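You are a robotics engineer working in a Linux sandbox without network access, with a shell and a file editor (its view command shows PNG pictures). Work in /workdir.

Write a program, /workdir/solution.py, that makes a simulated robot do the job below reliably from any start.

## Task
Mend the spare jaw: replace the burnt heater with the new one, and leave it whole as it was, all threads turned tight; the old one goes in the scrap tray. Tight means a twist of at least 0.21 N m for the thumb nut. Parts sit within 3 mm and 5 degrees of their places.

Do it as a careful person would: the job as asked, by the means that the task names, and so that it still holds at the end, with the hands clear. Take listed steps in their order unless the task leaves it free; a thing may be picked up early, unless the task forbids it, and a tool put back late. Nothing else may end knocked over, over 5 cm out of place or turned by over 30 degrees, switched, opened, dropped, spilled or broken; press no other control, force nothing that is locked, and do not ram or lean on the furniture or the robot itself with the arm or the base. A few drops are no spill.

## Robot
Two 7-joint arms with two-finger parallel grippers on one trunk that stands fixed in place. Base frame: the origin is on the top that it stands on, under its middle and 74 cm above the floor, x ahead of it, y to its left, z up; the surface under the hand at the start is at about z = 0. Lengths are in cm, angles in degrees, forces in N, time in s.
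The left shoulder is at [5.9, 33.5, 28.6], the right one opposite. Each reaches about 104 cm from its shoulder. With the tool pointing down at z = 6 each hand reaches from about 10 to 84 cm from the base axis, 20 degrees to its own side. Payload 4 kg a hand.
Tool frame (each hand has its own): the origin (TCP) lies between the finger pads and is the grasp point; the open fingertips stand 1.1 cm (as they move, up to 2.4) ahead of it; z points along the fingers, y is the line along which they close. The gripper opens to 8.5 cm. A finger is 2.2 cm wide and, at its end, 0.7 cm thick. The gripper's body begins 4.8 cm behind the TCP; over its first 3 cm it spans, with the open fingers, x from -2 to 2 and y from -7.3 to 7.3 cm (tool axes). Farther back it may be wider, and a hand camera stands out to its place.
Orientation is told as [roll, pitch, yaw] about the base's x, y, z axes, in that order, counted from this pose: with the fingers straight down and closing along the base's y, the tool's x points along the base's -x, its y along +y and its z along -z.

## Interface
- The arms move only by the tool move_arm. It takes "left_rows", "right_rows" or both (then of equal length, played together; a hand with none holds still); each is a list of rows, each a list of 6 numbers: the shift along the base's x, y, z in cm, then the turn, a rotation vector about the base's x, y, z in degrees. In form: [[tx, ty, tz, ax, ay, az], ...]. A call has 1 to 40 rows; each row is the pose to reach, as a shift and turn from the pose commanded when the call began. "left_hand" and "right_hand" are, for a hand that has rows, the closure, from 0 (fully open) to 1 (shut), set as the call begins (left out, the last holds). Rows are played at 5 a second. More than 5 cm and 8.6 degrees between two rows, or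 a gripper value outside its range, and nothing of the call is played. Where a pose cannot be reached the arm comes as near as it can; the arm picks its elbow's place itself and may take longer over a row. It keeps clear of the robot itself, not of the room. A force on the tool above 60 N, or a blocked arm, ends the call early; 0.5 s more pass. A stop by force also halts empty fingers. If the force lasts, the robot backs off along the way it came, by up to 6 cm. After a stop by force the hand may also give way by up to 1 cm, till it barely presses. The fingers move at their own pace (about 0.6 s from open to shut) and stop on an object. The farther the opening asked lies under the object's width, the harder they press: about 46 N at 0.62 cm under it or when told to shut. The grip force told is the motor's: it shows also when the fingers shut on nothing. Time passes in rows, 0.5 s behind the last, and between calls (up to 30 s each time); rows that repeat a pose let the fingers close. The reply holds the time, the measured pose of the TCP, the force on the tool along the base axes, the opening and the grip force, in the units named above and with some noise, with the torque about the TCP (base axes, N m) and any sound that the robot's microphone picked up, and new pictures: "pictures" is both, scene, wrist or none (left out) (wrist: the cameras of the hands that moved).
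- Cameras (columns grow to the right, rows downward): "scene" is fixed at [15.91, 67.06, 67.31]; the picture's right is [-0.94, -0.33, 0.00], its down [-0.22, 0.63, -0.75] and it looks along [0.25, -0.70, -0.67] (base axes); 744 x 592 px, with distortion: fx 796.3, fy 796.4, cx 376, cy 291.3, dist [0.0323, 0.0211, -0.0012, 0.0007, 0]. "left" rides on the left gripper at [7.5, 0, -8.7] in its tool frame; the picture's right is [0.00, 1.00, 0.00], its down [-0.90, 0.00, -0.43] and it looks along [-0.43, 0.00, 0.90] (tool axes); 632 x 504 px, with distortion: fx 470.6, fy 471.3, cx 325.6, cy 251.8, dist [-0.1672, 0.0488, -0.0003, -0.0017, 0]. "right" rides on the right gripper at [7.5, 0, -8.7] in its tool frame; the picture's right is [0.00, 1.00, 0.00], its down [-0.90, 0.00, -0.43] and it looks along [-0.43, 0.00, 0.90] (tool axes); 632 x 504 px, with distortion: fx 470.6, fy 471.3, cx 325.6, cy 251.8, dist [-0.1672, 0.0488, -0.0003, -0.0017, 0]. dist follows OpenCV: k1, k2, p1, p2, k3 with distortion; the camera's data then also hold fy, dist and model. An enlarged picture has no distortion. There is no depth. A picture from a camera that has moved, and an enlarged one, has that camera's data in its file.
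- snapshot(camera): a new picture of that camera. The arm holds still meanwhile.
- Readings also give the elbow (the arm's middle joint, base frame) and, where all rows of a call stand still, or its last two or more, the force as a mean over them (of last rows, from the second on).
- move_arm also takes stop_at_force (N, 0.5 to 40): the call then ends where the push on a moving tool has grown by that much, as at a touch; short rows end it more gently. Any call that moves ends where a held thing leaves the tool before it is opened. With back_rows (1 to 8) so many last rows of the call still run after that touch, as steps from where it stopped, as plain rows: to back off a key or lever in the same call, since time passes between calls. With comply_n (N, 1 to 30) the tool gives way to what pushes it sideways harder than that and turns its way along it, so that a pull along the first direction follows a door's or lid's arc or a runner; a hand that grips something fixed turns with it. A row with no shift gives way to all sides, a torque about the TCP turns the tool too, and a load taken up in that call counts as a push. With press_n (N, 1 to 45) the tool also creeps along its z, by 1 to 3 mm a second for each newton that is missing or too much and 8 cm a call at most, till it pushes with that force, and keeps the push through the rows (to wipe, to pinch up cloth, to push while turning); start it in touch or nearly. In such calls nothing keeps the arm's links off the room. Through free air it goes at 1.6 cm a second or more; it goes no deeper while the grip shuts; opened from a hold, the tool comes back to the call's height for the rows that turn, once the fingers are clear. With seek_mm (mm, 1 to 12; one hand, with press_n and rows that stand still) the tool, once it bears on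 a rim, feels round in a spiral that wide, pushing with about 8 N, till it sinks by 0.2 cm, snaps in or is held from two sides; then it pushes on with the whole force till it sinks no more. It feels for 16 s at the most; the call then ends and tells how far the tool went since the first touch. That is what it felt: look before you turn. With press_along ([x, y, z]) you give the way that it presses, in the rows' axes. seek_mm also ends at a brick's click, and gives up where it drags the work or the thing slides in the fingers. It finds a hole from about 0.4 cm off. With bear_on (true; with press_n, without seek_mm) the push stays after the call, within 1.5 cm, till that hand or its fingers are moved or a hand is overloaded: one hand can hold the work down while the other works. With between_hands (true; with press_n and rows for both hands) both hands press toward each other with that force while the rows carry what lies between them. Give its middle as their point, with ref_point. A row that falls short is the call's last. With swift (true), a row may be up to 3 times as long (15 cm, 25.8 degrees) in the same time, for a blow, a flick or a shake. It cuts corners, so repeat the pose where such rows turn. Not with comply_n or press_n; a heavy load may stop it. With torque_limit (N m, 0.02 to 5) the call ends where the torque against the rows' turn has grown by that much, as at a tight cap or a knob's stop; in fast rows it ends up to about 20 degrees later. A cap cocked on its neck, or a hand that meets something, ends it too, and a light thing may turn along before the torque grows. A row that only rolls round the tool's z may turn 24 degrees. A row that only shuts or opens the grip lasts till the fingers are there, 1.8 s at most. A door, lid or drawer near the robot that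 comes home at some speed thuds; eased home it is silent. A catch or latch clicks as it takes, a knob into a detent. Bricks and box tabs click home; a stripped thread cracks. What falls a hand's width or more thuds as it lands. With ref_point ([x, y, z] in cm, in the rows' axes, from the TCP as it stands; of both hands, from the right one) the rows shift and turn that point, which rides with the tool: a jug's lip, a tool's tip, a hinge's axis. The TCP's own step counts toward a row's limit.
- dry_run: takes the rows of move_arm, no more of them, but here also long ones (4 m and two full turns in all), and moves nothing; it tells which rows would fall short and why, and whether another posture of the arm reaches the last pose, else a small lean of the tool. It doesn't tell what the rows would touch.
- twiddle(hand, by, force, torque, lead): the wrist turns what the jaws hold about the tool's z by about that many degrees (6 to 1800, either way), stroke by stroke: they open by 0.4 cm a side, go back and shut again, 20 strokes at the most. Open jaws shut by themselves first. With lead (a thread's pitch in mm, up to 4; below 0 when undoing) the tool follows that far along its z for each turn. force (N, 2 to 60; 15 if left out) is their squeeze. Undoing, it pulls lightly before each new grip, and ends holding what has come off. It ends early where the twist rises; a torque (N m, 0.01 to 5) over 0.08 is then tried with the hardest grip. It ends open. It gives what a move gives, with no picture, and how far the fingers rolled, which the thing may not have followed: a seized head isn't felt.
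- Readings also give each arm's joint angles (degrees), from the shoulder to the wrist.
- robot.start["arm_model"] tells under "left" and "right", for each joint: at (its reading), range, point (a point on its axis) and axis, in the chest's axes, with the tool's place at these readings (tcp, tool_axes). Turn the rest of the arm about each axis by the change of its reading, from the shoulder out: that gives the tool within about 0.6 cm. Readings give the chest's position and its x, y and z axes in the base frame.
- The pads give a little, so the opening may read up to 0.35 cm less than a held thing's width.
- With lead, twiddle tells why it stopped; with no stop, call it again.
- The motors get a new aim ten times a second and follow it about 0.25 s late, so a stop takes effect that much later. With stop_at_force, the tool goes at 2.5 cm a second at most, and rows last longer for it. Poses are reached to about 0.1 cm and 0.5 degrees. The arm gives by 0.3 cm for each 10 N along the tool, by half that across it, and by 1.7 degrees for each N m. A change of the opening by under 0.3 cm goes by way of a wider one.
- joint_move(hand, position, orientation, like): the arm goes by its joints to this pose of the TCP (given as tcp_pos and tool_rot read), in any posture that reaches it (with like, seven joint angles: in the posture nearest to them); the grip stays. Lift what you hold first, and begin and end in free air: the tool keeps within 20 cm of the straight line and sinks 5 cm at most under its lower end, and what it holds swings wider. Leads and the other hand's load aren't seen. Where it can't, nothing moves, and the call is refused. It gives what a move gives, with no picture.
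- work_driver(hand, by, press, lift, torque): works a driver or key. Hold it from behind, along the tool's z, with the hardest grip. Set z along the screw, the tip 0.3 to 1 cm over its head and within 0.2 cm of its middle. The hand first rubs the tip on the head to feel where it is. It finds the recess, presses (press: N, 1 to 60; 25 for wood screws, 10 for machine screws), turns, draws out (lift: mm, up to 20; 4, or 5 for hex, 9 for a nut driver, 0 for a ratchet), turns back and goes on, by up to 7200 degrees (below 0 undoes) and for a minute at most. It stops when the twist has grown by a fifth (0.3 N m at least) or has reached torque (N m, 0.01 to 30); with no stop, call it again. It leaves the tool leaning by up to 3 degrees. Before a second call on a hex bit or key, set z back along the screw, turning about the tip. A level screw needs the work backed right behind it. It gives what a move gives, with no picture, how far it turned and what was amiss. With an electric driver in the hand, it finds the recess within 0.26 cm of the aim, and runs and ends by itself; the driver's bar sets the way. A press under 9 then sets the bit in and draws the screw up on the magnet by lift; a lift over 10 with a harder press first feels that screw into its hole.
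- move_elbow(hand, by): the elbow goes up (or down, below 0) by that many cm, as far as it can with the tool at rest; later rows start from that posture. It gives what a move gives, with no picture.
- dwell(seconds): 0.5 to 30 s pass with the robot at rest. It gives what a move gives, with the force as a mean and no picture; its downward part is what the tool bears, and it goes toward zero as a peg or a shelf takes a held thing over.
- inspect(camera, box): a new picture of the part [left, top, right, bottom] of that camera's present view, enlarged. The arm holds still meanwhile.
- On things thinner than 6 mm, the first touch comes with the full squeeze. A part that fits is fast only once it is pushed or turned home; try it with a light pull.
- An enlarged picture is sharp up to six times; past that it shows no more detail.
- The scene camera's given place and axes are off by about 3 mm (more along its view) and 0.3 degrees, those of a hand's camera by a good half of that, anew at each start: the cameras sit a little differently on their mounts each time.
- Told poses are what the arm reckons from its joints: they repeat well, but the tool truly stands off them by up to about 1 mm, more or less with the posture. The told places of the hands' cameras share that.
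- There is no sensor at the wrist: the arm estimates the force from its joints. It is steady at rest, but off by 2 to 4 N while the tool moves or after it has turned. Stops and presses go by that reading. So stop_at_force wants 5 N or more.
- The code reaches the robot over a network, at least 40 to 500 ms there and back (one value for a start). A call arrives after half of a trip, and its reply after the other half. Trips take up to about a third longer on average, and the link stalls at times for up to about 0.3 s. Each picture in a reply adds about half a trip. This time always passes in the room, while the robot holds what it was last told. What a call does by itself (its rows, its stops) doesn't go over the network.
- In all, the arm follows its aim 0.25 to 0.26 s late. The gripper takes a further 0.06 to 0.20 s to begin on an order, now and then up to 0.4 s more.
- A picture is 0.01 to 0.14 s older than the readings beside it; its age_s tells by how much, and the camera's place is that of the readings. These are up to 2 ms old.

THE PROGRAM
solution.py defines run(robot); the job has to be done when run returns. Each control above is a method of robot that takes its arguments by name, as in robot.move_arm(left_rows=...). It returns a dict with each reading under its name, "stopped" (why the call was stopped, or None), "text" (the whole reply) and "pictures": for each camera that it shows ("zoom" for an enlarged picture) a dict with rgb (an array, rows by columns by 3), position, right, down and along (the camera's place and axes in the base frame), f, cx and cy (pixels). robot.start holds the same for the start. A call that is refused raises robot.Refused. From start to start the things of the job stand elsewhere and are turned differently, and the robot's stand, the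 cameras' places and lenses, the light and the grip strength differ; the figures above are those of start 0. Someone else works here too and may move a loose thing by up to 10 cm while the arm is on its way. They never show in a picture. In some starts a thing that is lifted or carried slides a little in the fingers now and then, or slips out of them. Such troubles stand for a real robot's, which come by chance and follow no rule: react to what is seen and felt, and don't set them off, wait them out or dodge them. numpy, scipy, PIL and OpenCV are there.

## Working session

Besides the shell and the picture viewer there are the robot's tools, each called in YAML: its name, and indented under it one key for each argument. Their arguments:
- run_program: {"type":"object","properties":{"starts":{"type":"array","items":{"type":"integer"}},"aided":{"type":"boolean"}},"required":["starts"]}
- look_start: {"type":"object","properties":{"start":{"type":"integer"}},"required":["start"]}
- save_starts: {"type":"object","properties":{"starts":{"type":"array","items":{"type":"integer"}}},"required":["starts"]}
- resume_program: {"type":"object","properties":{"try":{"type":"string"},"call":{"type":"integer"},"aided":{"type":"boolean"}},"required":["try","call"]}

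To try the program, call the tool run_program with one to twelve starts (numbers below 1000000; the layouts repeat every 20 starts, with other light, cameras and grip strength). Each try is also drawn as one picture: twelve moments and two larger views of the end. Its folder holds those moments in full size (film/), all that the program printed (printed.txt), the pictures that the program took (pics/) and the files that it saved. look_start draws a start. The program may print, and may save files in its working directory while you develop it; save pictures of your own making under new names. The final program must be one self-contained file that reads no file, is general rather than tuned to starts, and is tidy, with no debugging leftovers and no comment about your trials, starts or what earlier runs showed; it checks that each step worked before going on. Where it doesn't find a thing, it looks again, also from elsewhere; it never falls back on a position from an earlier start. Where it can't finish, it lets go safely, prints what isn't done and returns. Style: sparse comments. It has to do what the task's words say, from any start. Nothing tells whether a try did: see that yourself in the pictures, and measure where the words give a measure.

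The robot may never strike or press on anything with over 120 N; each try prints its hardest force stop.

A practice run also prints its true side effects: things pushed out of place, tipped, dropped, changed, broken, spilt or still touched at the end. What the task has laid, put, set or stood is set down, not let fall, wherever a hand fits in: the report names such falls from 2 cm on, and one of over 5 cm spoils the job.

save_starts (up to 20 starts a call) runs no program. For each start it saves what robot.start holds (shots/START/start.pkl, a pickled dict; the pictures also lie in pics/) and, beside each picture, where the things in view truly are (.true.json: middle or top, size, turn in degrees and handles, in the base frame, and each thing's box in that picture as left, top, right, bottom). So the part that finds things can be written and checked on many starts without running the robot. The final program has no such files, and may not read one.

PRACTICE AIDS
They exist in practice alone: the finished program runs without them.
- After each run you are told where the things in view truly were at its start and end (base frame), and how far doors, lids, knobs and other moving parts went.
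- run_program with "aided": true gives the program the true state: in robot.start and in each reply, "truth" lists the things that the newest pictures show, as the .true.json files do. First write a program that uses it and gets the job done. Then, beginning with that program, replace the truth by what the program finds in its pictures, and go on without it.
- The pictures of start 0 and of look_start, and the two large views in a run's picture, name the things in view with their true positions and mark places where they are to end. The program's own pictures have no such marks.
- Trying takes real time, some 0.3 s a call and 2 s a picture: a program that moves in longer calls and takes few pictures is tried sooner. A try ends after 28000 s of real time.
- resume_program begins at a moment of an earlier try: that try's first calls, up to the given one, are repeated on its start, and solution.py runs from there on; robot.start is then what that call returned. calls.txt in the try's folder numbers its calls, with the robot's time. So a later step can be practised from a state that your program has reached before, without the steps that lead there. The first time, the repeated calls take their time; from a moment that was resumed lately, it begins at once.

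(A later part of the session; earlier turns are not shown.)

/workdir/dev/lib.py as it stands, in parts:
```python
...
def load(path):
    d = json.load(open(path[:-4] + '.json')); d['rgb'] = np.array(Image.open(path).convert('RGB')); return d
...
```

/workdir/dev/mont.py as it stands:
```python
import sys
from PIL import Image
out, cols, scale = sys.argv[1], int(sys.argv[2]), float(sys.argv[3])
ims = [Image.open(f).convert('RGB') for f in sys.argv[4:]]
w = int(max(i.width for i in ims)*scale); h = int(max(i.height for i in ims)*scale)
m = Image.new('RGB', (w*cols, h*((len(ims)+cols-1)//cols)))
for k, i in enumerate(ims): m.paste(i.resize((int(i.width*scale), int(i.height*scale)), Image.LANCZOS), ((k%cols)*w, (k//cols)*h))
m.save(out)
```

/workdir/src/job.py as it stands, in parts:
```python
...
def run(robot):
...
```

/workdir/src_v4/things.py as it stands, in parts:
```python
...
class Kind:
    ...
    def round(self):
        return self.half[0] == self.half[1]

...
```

View /tmp/o2.png

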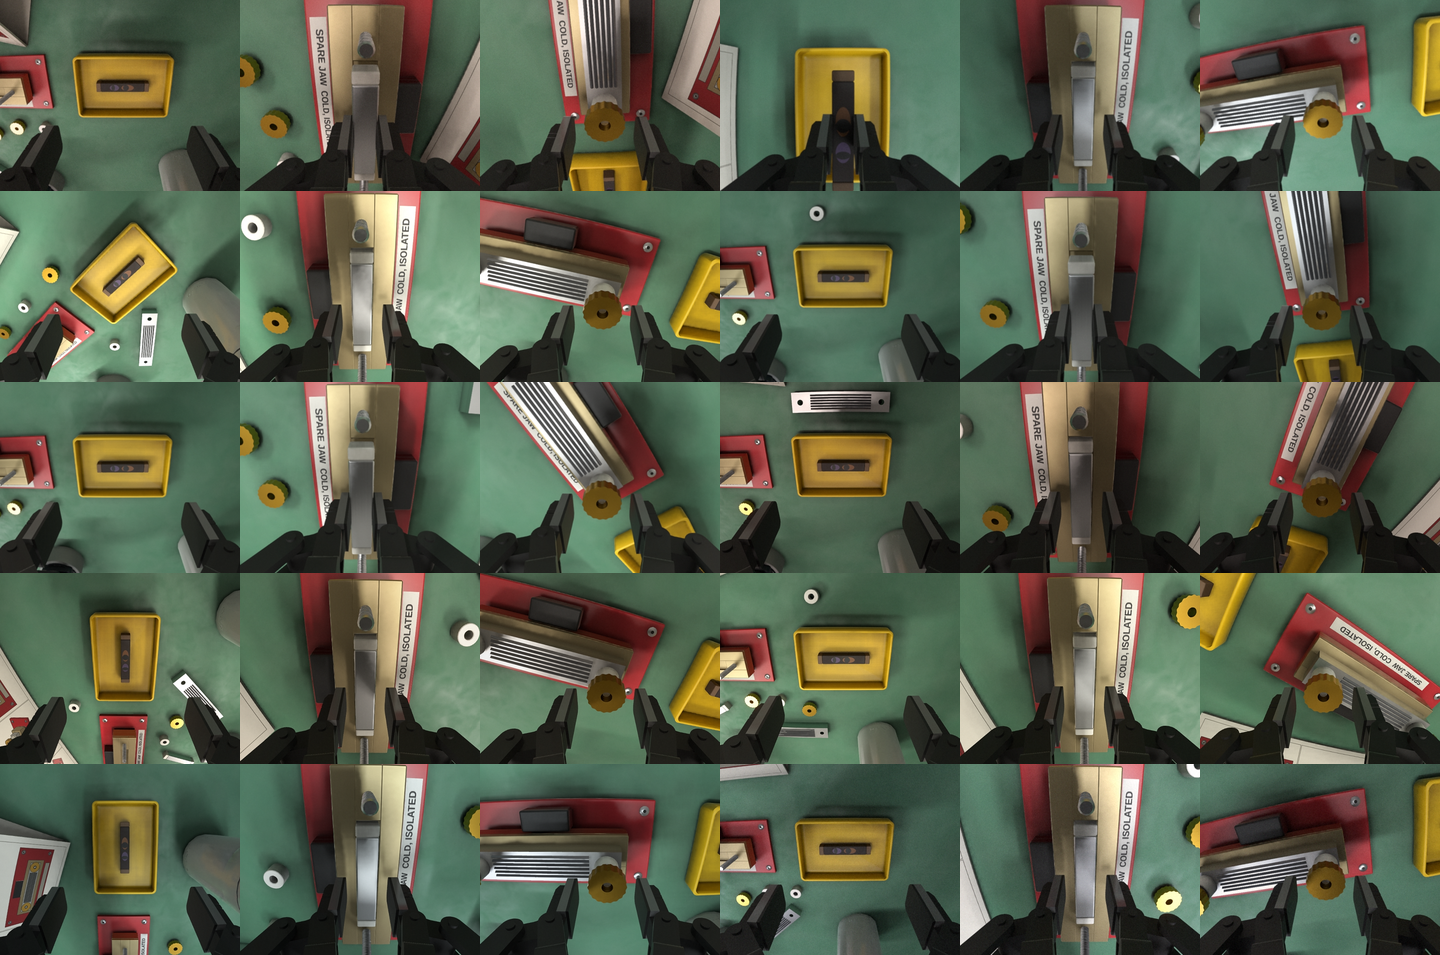

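run_program:
  starts: [1002,1003,1007,1008,1012,1014,1016,1019,1025,1031,1033,1035]
  aided: false

```text
start 1002: the program ran to its end; ended at 969 s after 410 calls; force stops 0; side effects: none; picture: runs/029_start1002/film.png
truly, at the start (base frame, cm): new heater middle [32.3, 16.9, 0.8], turned -34.0 degrees; crimp bar middle [31.5, 0.0, 5.0], turned -90.0 degrees; spacer sleeve middle [31.5, 6.2, 6.6], turned -90.0 degrees; spacer sleeve middle [31.5, -6.2, 6.6], turned -90.0 degrees; thumb nut middle [31.5, 6.2, 8.2], turned -90.0 degrees; thumb nut middle [31.5, -6.2, 8.2], turned -90.0 degrees; scrap top [31.5, -25.0, 0.5], turned -90.0 degrees; leaflet middle [58.2, -12.6, 13.3], turned -89.0 degrees; scrap tray middle [31.5, -25.0, 1.5], turned -90.0 degrees
truly, at the end (base frame, cm): crimp bar middle [31.5, 0.0, 5.0], turned -90.0 degrees; spacer sleeve middle [31.5, 6.2, 6.6], turned -149.0 degrees; spacer sleeve middle [31.5, -6.2, 6.6], turned -90.0 degrees; thumb nut middle [31.5, 6.2, 8.2], turned -123.0 degrees; thumb nut middle [31.5, -6.2, 8.2], turned 46.0 degrees; burnt heater middle [31.4, -25.0, 1.3], turned -90.0 degrees; scrap top [31.5, -25.0, 0.5], turned -90.0 degrees
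The jaw is mended.

start 1003: the program ran to its end; ended at 985 s after 415 calls; force stops 0; side effects: none; picture: runs/029_start1003/film.png
truly, at the start (base frame, cm): new heater middle [42.7, 19.9, 0.8], turned 160.0 degrees; crimp bar middle [31.5, 5.0, 5.0], turned -90.0 degrees; spacer sleeve middle [31.5, 11.2, 6.6], turned -90.0 degrees; spacer sleeve middle [31.5, -1.2, 6.6], turned -90.0 degrees; thumb nut middle [31.5, 11.2, 8.2], turned -90.0 degrees; thumb nut middle [31.5, -1.2, 8.2], turned -90.0 degrees; scrap top [31.5, -20.0, 0.5], turned -90.0 degrees; leaflet middle [61.2, -3.6, 13.3], turned -84.0 degrees; scrap tray middle [31.5, -20.0, 1.5], turned -90.0 degrees
truly, at the end (base frame, cm): new heater middle [31.5, 5.0, 4.3], turned 90.0 degrees; crimp bar middle [31.6, 5.0, 5.0], turned -90.0 degrees; spacer sleeve middle [31.6, 11.2, 6.6], turned -120.0 degrees; thumb nut middle [31.5, 11.2, 8.2], turned 29.0 degrees; thumb nut middle [31.5, -1.2, 8.2], turned -86.0 degrees; burnt heater middle [31.6, -20.1, 1.3], turned -90.0 degrees; scrap top [31.5, -20.0, 0.5], turned -90.0 degrees
The jaw is mended.

start 1007: the program ran to its end; ended at 954 s after 414 calls; force stops 0; side effects: none; picture: runs/029_start1007/film.png
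truly, at the start (base frame, cm): new heater middle [24.2, 20.2, 0.8], turned 47.0 degrees; crimp bar middle [31.5, -5.0, 5.0], turned -90.0 degrees; spacer sleeve middle [31.5, 1.2, 6.6], turned -90.0 degrees; spacer sleeve middle [31.5, -11.2, 6.6], turned -90.0 degrees; thumb nut middle [31.5, 1.2, 8.2], turned -90.0 degrees; thumb nut middle [31.5, -11.2, 8.2], turned -90.0 degrees; scrap top [31.5, -30.0, 0.5], turned -90.0 degrees; leaflet middle [54.4, 7.8, 13.3], turned -92.0 degrees; scrap tray middle [31.5, -30.0, 1.5], turned -90.0 degrees
truly, at the end (base frame, cm): crimp bar middle [31.5, -5.0, 5.0], turned -90.0 degrees; spacer sleeve middle [31.5, 1.3, 6.6], turned -150.0 degrees; spacer sleeve middle [31.6, -11.1, 6.6], turned -90.0 degrees; thumb nut middle [31.5, 1.2, 8.2], turned -59.0 degrees; thumb nut middle [31.5, -11.2, 8.2], turned -177.0 degrees; burnt heater middle [31.6, -30.0, 1.3], turned -90.0 degrees; scrap top [31.5, -30.0, 0.5], turned -90.0 degrees
The jaw is mended.

start 1008: the program ran to its end; ended at 959 s after 407 calls; force stops 0; side effects: none; picture: runs/029_start1008/film.png
truly, at the start (base frame, cm): new heater middle [26.9, 21.6, 0.8], turned -87.0 degrees; crimp bar middle [31.5, 0.0, 5.0], turned -90.0 degrees; spacer sleeve middle [31.5, 6.2, 6.6], turned -90.0 degrees; spacer sleeve middle [31.5, -6.2, 6.6], turned -90.0 degrees; thumb nut middle [31.5, 6.2, 8.2], turned -90.0 degrees; thumb nut middle [31.5, -6.2, 8.2], turned -90.0 degrees; leaflet middle [61.2, 8.2, 13.3], turned -103.0 degrees; scrap tray middle [31.5, -25.0, 1.5], turned -90.0 degrees
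truly, at the end (base frame, cm): crimp bar middle [31.5, 0.1, 5.0], turned -90.0 degrees; spacer sleeve middle [31.5, -6.2, 6.6], turned -119.0 degrees; thumb nut middle [31.5, -6.2, 8.2], turned -96.0 degrees; burnt heater middle [31.5, -25.0, 1.3], turned -90.0 degrees; scrap top [31.5, -25.0, 0.5], turned -90.0 degrees
The jaw is mended.

start 1012: the program ran to its end; ended at 1081 s after 434 calls; force stops 0; side effects: none; picture: runs/029_start1012/film.png
truly, at the start (base frame, cm): new heater middle [23.8, 24.6, 0.8], turned -90.0 degrees; crimp bar middle [26.5, 5.0, 5.0], turned -90.0 degrees; spacer sleeve middle [26.5, 11.2, 6.6], turned -90.0 degrees; spacer sleeve middle [26.5, -1.2, 6.6], turned -90.0 degrees; thumb nut middle [26.5, 11.2, 8.2], turned -90.0 degrees; thumb nut middle [26.5, -1.2, 8.2], turned -90.0 degrees; scrap top [26.5, -20.0, 0.5], turned -90.0 degrees; leaflet middle [57.0, 9.2, 13.3], turned -83.0 degrees; scrap tray middle [26.5, -20.0, 1.5], turned -90.0 degrees
truly, at the end (base frame, cm): crimp bar middle [26.5, 4.9, 5.0], turned -90.0 degrees; spacer sleeve middle [26.5, 11.2, 6.6], turned -150.0 degrees; spacer sleeve middle [26.5, -1.2, 6.6], turned -120.0 degrees; thumb nut middle [26.5, 11.2, 8.2], turned 22.0 degrees; thumb nut middle [26.5, -1.2, 8.2], turned -41.0 degrees; burnt heater middle [26.4, -20.2, 1.3], turned -90.0 degrees
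The jaw is mended.

start 1014: the program ran to its end; ended at 1162 s after 498 calls; force stops 0; side effects: none; picture: runs/029_start1014/film.png
truly, at the start (base frame, cm): new heater middle [31.2, 4.6, 0.8], turned 96.0 degrees; crimp bar middle [55.0, -3.5, 5.0], turned 0.0 degrees; spacer sleeve middle [48.8, -3.5, 6.6], turned 0.0 degrees; spacer sleeve middle [61.2, -3.5, 6.6], turned 0.0 degrees; thumb nut middle [48.8, -3.5, 8.2], turned 0.0 degrees; thumb nut middle [61.2, -3.5, 8.2], turned 0.0 degrees; scrap top [80.0, -3.5, 0.5], turned 0.0 degrees; leaflet middle [67.1, 24.0, 13.3], turned -14.0 degrees
truly, at the end (base frame, cm): new heater middle [55.0, -3.5, 4.3], turned 0.0 degrees; crimp bar middle [55.1, -3.4, 5.0], turned 0.0 degrees; spacer sleeve middle [48.8, -3.4, 6.6], turned 0.0 degrees; spacer sleeve middle [61.2, -3.5, 6.6], turned -60.0 degrees; thumb nut middle [48.8, -3.5, 8.2], turned -103.0 degrees; thumb nut middle [61.2, -3.5, 8.2], turned 64.0 degrees; burnt heater middle [80.0, -3.4, 1.3], turned 0.0 degrees; scrap top [80.0, -3.5, 0.5], turned 0.0 degrees
thumb nut: it left the fingers
The jaw is mended.

start 1016: the program ran to its end; ended at 991 s after 416 calls; force stops 0; side effects: none; picture: runs/029_start1016/film.png
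truly, at the start (base frame, cm): new heater middle [22.4, 23.5, 0.8], turned 107.0 degrees; crimp bar middle [31.5, 0.0, 5.0], turned -90.0 degrees; spacer sleeve middle [31.5, 6.2, 6.6], turned -90.0 degrees; spacer sleeve middle [31.5, -6.2, 6.6], turned -90.0 degrees; thumb nut middle [31.5, 6.2, 8.2], turned -90.0 degrees; thumb nut middle [31.5, -6.2, 8.2], turned -90.0 degrees; scrap top [31.5, -25.0, 0.5], turned -90.0 degrees; leaflet middle [57.1, -7.8, 13.3], turned -89.0 degrees; scrap tray middle [31.5, -25.0, 1.5], turned -90.0 degrees
truly, at the end (base frame, cm): crimp bar middle [31.5, 0.0, 5.0], turned -90.0 degrees; spacer sleeve middle [31.5, 6.1, 6.6], turned 150.0 degrees; spacer sleeve middle [31.5, -6.3, 6.6], turned -91.0 degrees; thumb nut middle [31.5, 6.2, 8.2], turned -93.0 degrees; thumb nut middle [31.5, -6.2, 8.2], turned -7.0 degrees; burnt heater middle [31.4, -25.2, 1.3], turned -90.0 degrees; scrap top [31.5, -25.0, 0.5], turned -90.0 degrees
The jaw is mended.

start 1019: the program ran to its end; ended at 973 s after 399 calls; force stops 0; side effects: none; picture: runs/029_start1019/film.png
truly, at the start (base frame, cm): new heater middle [22.6, 22.8, 0.8], turned -3.0 degrees; crimp bar middle [31.5, 0.0, 5.0], turned -90.0 degrees; spacer sleeve middle [31.5, 6.2, 6.6], turned -90.0 degrees; spacer sleeve middle [31.5, -6.2, 6.6], turned -90.0 degrees; thumb nut middle [31.5, 6.2, 8.2], turned -90.0 degrees; thumb nut middle [31.5, -6.2, 8.2], turned -90.0 degrees; scrap top [31.5, -25.0, 0.5], turned -90.0 degrees; leaflet middle [57.0, -1.3, 13.3], turned -90.0 degrees; scrap tray middle [31.5, -25.0, 1.5], turned -90.0 degrees
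truly, at the end (base frame, cm): crimp bar middle [31.5, 0.0, 5.0], turned -90.0 degrees; spacer sleeve middle [31.4, 6.2, 6.6], turned -150.0 degrees; spacer sleeve middle [31.6, -6.2, 6.6], turned -90.0 degrees; thumb nut middle [31.5, 6.2, 8.2], turned -96.0 degrees; thumb nut middle [31.5, -6.2, 8.2], turned -97.0 degrees; burnt heater middle [31.5, -25.2, 1.3], turned -90.0 degrees; scrap top [31.5, -25.0, 0.5], turned -90.0 degrees
The jaw is mended.

start 1025: the program ran to its end; ended at 1850 s after 865 calls; force stops 0; side effects: none; picture: runs/029_start1025/film.png
truly, at the start (base frame, cm): new heater middle [3.8, 9.8, 0.8], turned 139.0 degrees; crimp bar middle [21.5, 0.0, 5.0], turned -90.0 degrees; spacer sleeve middle [21.5, 6.2, 6.6], turned -90.0 degrees; spacer sleeve middle [21.5, -6.2, 6.6], turned -90.0 degrees; thumb nut middle [21.5, 6.2, 8.2], turned -90.0 degrees; thumb nut middle [21.5, -6.2, 8.2], turned -90.0 degrees; scrap top [21.5, -25.0, 0.5], turned -90.0 degrees; leaflet middle [48.6, 3.3, 13.3], turned -87.0 degrees; scrap tray middle [21.5, -25.0, 1.5], turned -90.0 degrees
truly, at the end (base frame, cm): crimp bar middle [21.5, 0.0, 5.0], turned -90.0 degrees; spacer sleeve middle [21.5, 6.1, 6.6], turned -89.0 degrees; spacer sleeve middle [21.5, -6.3, 6.6], turned -59.0 degrees; thumb nut middle [21.5, 6.2, 8.2], turned -41.0 degrees; thumb nut middle [21.5, -6.2, 8.2], turned 59.0 degrees; burnt heater middle [21.5, -25.0, 1.3], turned -90.0 degrees; scrap top [21.5, -25.0, 0.5], turned -90.0 degrees
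thumb nut: it is no longer in the fingers
thumb nut: it is no longer in the fingers
thumb nut: no way to take it was found
thumb nut: no way to take it was found
thumb nut: no way to take it was found
The jaw is mended.

start 1031: the program ran to its end; ended at 1225 s after 562 calls; force stops 0; side effects: none; picture: runs/029_start1031/film.png
truly, at the start (base frame, cm): new heater middle [4.9, 18.5, 0.8], turned 89.0 degrees; crimp bar middle [26.5, 5.0, 5.0], turned -90.0 degrees; spacer sleeve middle [26.5, 11.2, 6.6], turned -90.0 degrees; spacer sleeve middle [26.5, -1.2, 6.6], turned -90.0 degrees; thumb nut middle [26.5, 11.2, 8.2], turned -90.0 degrees; thumb nut middle [26.5, -1.2, 8.2], turned -90.0 degrees; scrap top [26.5, -20.0, 0.5], turned -90.0 degrees; leaflet middle [52.3, 8.0, 13.3], turned -99.0 degrees; scrap tray middle [26.5, -20.0, 1.5], turned -90.0 degrees
truly, at the end (base frame, cm): crimp bar middle [26.5, 5.0, 5.0], turned -90.0 degrees; spacer sleeve middle [26.4, 11.1, 6.6], turned -90.0 degrees; spacer sleeve middle [26.5, -1.2, 6.6], turned -90.0 degrees; thumb nut middle [26.5, 11.2, 8.2], turned -74.0 degrees; thumb nut middle [26.5, -1.2, 8.2], turned 18.0 degrees; burnt heater middle [26.4, -20.2, 1.3], turned -90.0 degrees; scrap top [26.5, -20.0, 0.5], turned -90.0 degrees
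new heater: it left the fingers
The jaw is mended.

start 1033: the program ran to its end; ended at 1026 s after 447 calls; force stops 0; side effects: none; picture: runs/029_start1033/film.png
truly, at the start (base frame, cm): new heater middle [12.2, 3.1, 0.8], turned 156.0 degrees; crimp bar middle [26.5, 0.0, 5.0], turned -90.0 degrees; spacer sleeve middle [26.5, 6.2, 6.6], turned -90.0 degrees; spacer sleeve middle [26.5, -6.2, 6.6], turned -90.0 degrees; thumb nut middle [26.5, 6.2, 8.2], turned -90.0 degrees; thumb nut middle [26.5, -6.2, 8.2], turned -90.0 degrees; scrap top [26.5, -25.0, 0.5], turned -90.0 degrees; leaflet middle [54.0, -7.8, 13.3], turned -71.0 degrees; scrap tray middle [26.5, -25.0, 1.5], turned -90.0 degrees
truly, at the end (base frame, cm): crimp bar middle [26.6, 0.0, 5.0], turned -90.0 degrees; spacer sleeve middle [26.6, 6.2, 6.6], turned -90.0 degrees; spacer sleeve middle [26.6, -6.2, 6.6], turned -120.0 degrees; thumb nut middle [26.5, 6.2, 8.2], turned 60.0 degrees; thumb nut middle [26.5, -6.2, 8.2], turned 11.0 degrees; burnt heater middle [26.6, -25.1, 1.3], turned -90.0 degrees; scrap top [26.5, -25.0, 0.5], turned -90.0 degrees
The jaw is mended.

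start 1035: the program ran to its end; ended at 1078 s after 438 calls; force stops 0; side effects: none; picture: runs/029_start1035/film.png
truly, at the start (base frame, cm): new heater middle [13.2, 4.4, 0.8], turned 118.0 degrees; crimp bar middle [26.5, 0.0, 5.0], turned -90.0 degrees; spacer sleeve middle [26.5, 6.2, 6.6], turned -90.0 degrees; spacer sleeve middle [26.5, -6.2, 6.6], turned -90.0 degrees; thumb nut middle [26.5, 6.2, 8.2], turned -90.0 degrees; thumb nut middle [26.5, -6.2, 8.2], turned -90.0 degrees; leaflet middle [48.1, 6.1, 13.3], turned -75.0 degrees; scrap tray middle [26.5, -25.0, 1.5], turned -90.0 degrees
truly, at the end (base frame, cm): crimp bar middle [26.5, -0.1, 5.0], turned -90.0 degrees; spacer sleeve middle [26.5, 6.1, 6.6], turned -30.0 degrees; spacer sleeve middle [26.5, -6.3, 6.6], turned -30.0 degrees; thumb nut middle [26.5, 6.2, 8.2], turned 1.0 degrees; thumb nut middle [26.5, -6.2, 8.2], turned 60.0 degrees; burnt heater middle [26.4, -25.0, 1.3], turned -90.0 degrees
The jaw is mended.
```

```bash
cd /workdir; python - <<'EOF'
import glob, json, subprocess
out = []
for s in (1008, 1014, 1025, 1031):
    d = f'/workdir/runs/029_start{s}'
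    files = sorted((f for f in glob.glob(d + '/pics/*.png') if '/000_' not in f), key=lambda f: int(f.split('/')[-1].split('_')[0]))
    snaps = [l.split() for l in open(d + '/calls.txt') if 'snapshot' in l]
    z = [json.load(open(f[:-4] + '.json'))['position'][2] for f in files]
    t = [float(c[1]) for c in snaps]
    tight = [i for i in range(1, len(t)) if t[i] - t[i - 1] > 110][-2:]
    out += [files[i] for i in tight]
    if s == 1025: print([(f.split('/')[-1][:-4], round(a), round(b)) for f, a, b in zip(files, t, z)])
subprocess.run(['python', '/workdir/dev/mont.py', '/tmp/o3.png', '4', '0.55', *out])
EOF
```

```text
[('006_scene', 10, 82), ('010_right', 15, 47), ('014_right', 19, 47), ('018_right', 23, 47), ('023_right', 31, 47), ('030_left', 54, 33), ('033_left', 57, 38), ('037_left', 61, 29), ('041_left', 64, 38), ('045_left', 74, 31), ('095_left', 219, 21), ('102_left', 228, 21), ('147_left', 370, 21), ('154_left', 378, 21), ('165_left', 396, 21), ('172_left', 404, 21), ('184_left', 419, 21), ('189_left', 426, 21), ('201_left', 442, 21), ('207_left', 450, 21), ('218_left', 465, 21), ('227_left', 478, 31), ('235_right', 496, 21), ('237_right', 498, 16), ('245_right', 509, 21), ('251_right', 518, 21), ('259_left', 532, 21), ('261_left', 534, 16), ('269_left', 544, 21), ('276_left', 551, 17), ('283_left', 559, 17), ('287_left', 563, 21), ('289_left', 565, 16), ('299_left', 577, 21), ('306_left', 583, 21), ('312_left', 589, 21), ('318_left', 596, 21), ('324_left', 602, 21), ('330_left', 608, 21), ('337_left', 615, 21), ('343_left', 621, 21), ('349_left', 628, 21), ('358_left', 638, 21), ('365_left', 646, 21), ('368_left', 648, 21), ('370_left', 650, 16), ('380_left', 662, 21), ('386_left', 669, 21), ('393_left', 682, 17), ('397_left', 686, 21), ('399_left', 688,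 16), ('409_left', 702, 21), ('415_left', 712, 19), ('419_left', 715, 21), ('422_left', 717, 16), ('432_left', 728, 21), ('439_left', 739, 19), ('443_left', 745, 21), ('445_left', 746, 16), ('455_left', 758, 28), ('458_left', 762, 30), ('461_left', 765, 30), ('473_left', 795, 23), ('481_left', 805, 28), ('484_left', 809, 28), ('490_left', 827, 28), ('494_left', 840, 21), ('496_left', 841, 16), ('504_left', 854, 21), ('561_left', 1034, 20), ('565_left', 1038, 21), ('567_left', 1039, 16), ('580_left', 1055, 28), ('584_left', 1062, 28), ('587_left', 1066, 29), ('590_left', 1081, 47), ('593_left', 1085, 47), ('597_left', 1089, 47), ('600_left', 1093, 47), ('603_left', 1096, 28), ('607_left', 1103, 30), ('610_left', 1106, 28), ('617_right', 1136, 47), ('620_right', 1140, 47), ('623_right', 1144, 47), ('628_right', 1153, 47), ('633_left', 1162, 47), ('636_left', 1166, 47), ('639_left', 1170, 47), ('642_left', 1174, 47), ('647_right', 1188, 47), ('650_right', 1192, 47), ('653_right', 1196, 47), ('656_right', 1200, 32), ('659_right', 1204, 38), ('662_right', 1208, 29), ('666_right', 1211, 38), ('672_right', 1233, 25), ('678_right', 1248, 30), ('681_right', 1257, 30), ('685_right', 1264, 19), ('689_right', 1279, 24), ('695_right', 1293, 30), ('698_right', 1306, 30), ('702_right', 1314, 19), ('705_right', 1324, 19), ('711_right', 1337, 30), ('719_left', 1354, 47), ('722_left', 1359, 47), ('725_left', 1364, 47), ('728_left', 1368, 30), ('732_left', 1374, 19), ('735_left', 1377, 28), ('741_left', 1402, 47), ('744_left', 1406, 28), ('748_left', 1413, 28), ('752_left', 1416, 28), ('755_left', 1429, 28), ('758_left', 1432, 28), ('762_left', 1439, 30), ('769_right', 1464, 47), ('772_right', 1469, 47), ('775_right', 1474, 47), ('779_right', 1483, 47), ('785_left', 1493, 47), ('788_left',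 1498, 47), ('791_left', 1502, 47), ('794_left', 1507, 47), ('799_right', 1521, 47), ('802_right', 1526, 47), ('805_right', 1531, 47), ('809_right', 1547, 47), ('832_left', 1604, 28), ('836_left', 1611, 30), ('839_left', 1615, 28), ('842_left', 1630, 21), ('844_left', 1632, 16), ('848_left', 1636, 21), ('851_left', 1638, 21), ('853_left', 1639, 16), ('863_left', 1651, 21), ('924_left', 1840, 20)]
```

View /tmp/o3.png

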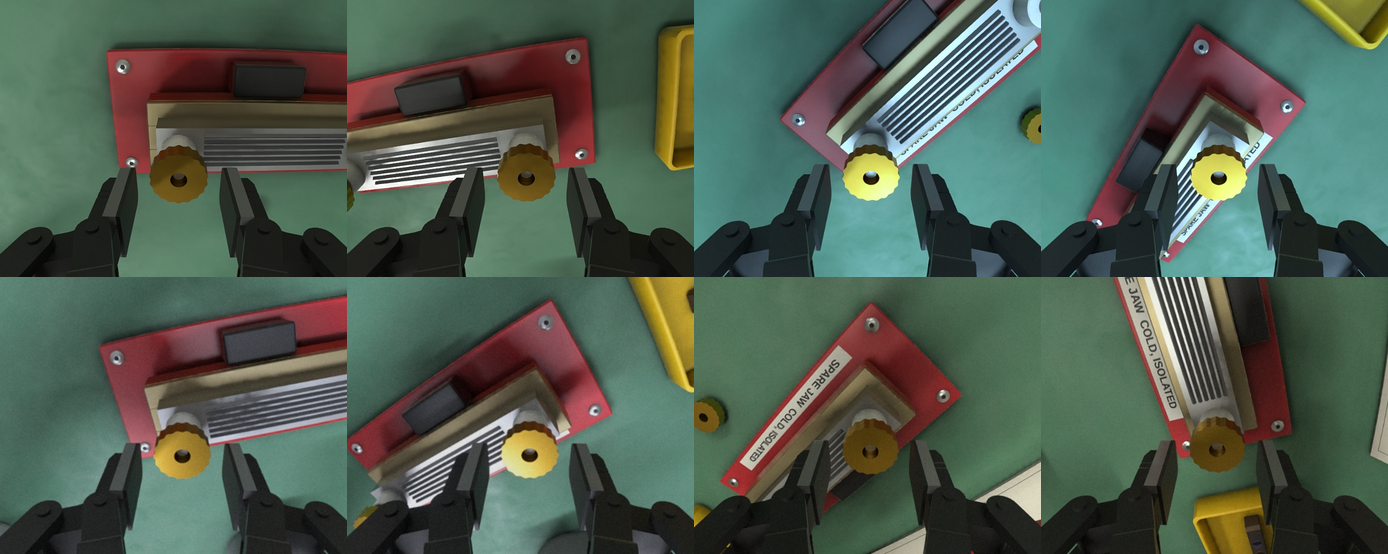

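View /workdir/runs/029_start1025/film.png

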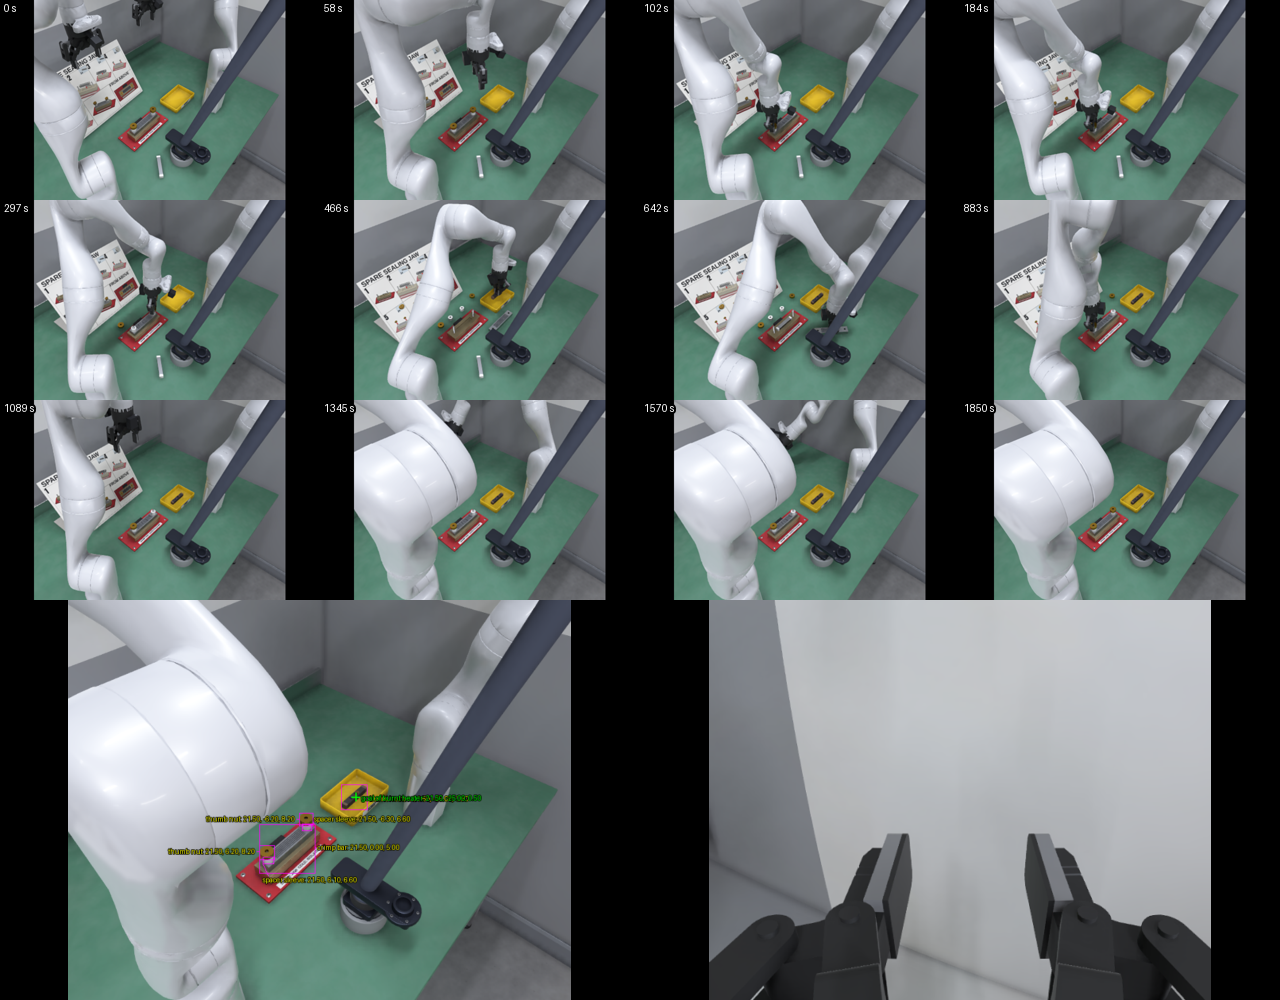

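```bash
cd /workdir && P=runs/029_start1025/pics; python dev/mont.py /tmp/o4.png 4 0.55 $P/289_left.png $P/299_left.png $P/349_left.png $P/386_left.png $P/445_left.png $P/455_left.png $P/567_left.png $P/678_right.png; awk '$2>563 && $2<592' runs/029_start1025/calls.txt | tr '\n' ';'; echo; awk '$2>744 && $2<759' runs/029_start1025/calls.txt | tr '\n' ';'; echo; awk '$2>1037 && $2<1056' runs/029_start1025/calls.txt | tr '\n' ';'
```

```text
248 564.6 s move_arm;249 564.7 s snapshot;250 566.1 s move_arm;251 566.9 s move_arm;252 570.0 s move_arm;253 570.9 s move_arm;254 572.2 s move_arm;255 573.4 s move_arm;256 574.7 s move_arm;257 575.0 s dry_run;258 576.8 s move_arm;259 577.0 s snapshot;260 578.0 s move_arm;261 578.8 s move_arm;262 580.6 s move_arm;263 581.9 s move_arm;264 583.0 s move_arm;265 583.2 s snapshot;266 584.3 s move_arm;267 585.1 s move_arm;268 586.9 s move_arm;269 588.2 s move_arm;270 589.3 s move_arm;271 589.4 s snapshot;272 590.5 s move_arm;273 591.4 s move_arm;
397 744.9 s move_arm;398 745.1 s snapshot;399 746.4 s move_arm;400 746.5 s snapshot;401 747.7 s move_arm;402 750.6 s move_arm;403 751.8 s move_arm;404 753.1 s move_arm;405 754.1 s move_arm;406 756.0 s move_arm;407 756.3 s dry_run;408 757.8 s move_arm;409 757.9 s snapshot;410 758.3 s dry_run;
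512 1037.3 s move_arm;513 1037.5 s snapshot;514 1038.8 s move_arm;515 1039.0 s snapshot;516 1040.0 s move_arm;517 1040.9 s move_arm;518 1043.9 s move_arm;519 1044.8 s move_arm;520 1046.3 s move_arm;521 1047.6 s move_arm;522 1048.9 s move_arm;523 1049.2 s dry_run;524 1051.5 s move_arm;525 1052.7 s move_arm;526 1053.0 s dry_run;527 1054.5 s move_arm;528 1054.6 s snapshot;529 1055.2 s dry_run;
```

View /tmp/o4.png

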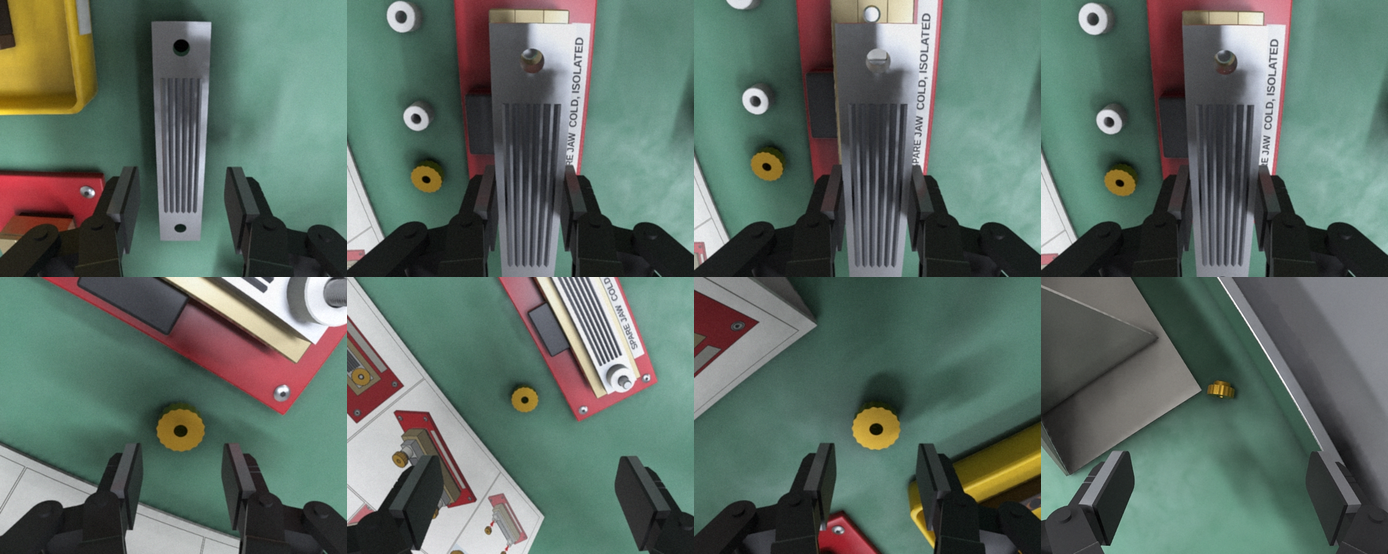

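```bash
cd /workdir && python - <<'EOF'
import glob, json, numpy as np
for d in sorted(glob.glob('runs/02[89]_*')):
    files = sorted((f for f in glob.glob(d + '/pics/*.png') if '/000_' not in f), key=lambda f: int(f.split('/')[-1].split('_')[0]))
    t = [float(l.split()[1]) for l in open(d + '/calls.txt') if 'snapshot' in l]
    P = np.array([json.load(open(f[:-4] + '.json'))['position'] for f in files])
    groups, cur = [], [0]
    for i in range(1, len(P)):
        if np.linalg.norm(P[i, :2] - P[cur[0], :2]) < 1 and P[i, 2] < 24 and t[i] - t[i - 1] < 40: cur.append(i)
        else: groups.append(cur); cur = [i]
    groups.append(cur)
    print(d[-4:], len(files), [(round(t[g[0]]), len(g), round(P[g[-1], 2], 1)) for g in groups if len(g) > 2])
EOF
grep -h -c "" runs/026_start*/log.txt | head -1; for d in runs/026_start*; do awk -v d=$d '/>> fit crimp/{f=1;n=0} f&&/= fit_held crimp/{n++} f&&/= verify_seat crimp|>> set_down/{printf "%s:%d ", substr(d,length(d)-2), n-1; f=0}' $d/log.txt; done
```

```text
1000 152 []
1001 50 [(510, 3, np.float64(16.6))]
1004 46 []
1005 50 []
1006 47 [(520, 3, np.float64(16.3))]
1009 46 []
1010 51 [(583, 3, np.float64(16.4))]
1011 46 []
1013 59 []
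1015 61 [(680, 3, np.float64(18.9)), (712, 3, np.float64(18.7))]
1017 53 []
1018 63 [(525, 4, np.float64(16.1)), (598, 9, np.float64(20.8)), (664, 4, np.float64(15.8))]
1002 46 []
1003 48 []
1007 49 []
1008 46 []
1012 46 []
1014 63 [(516, 3, np.float64(16.7)), (605, 3, np.float64(18.5))]
1016 46 []
1019 46 []
1025 142 [(544, 3, np.float64(16.9)), (577, 6, np.float64(20.9)), (615, 3, np.float64(20.8)), (638, 4, np.float64(15.8)), (662, 3, np.float64(17.0))]
1031 72 [(511, 9, np.float64(16.7)), (581, 4, np.float64(16.0)), (700, 6, np.float64(16.9))]
1033 54 [(524, 3, np.float64(16.8)), (556, 3, np.float64(17.0)), (597, 3, np.float64(18.8)), (630, 3, np.float64(19.0))]
1035 53 []
756
803:1 804:1 805:1 807:1 811:1 819:1 906:1 909:1 910:1 914:1 915:1 918:1 
```

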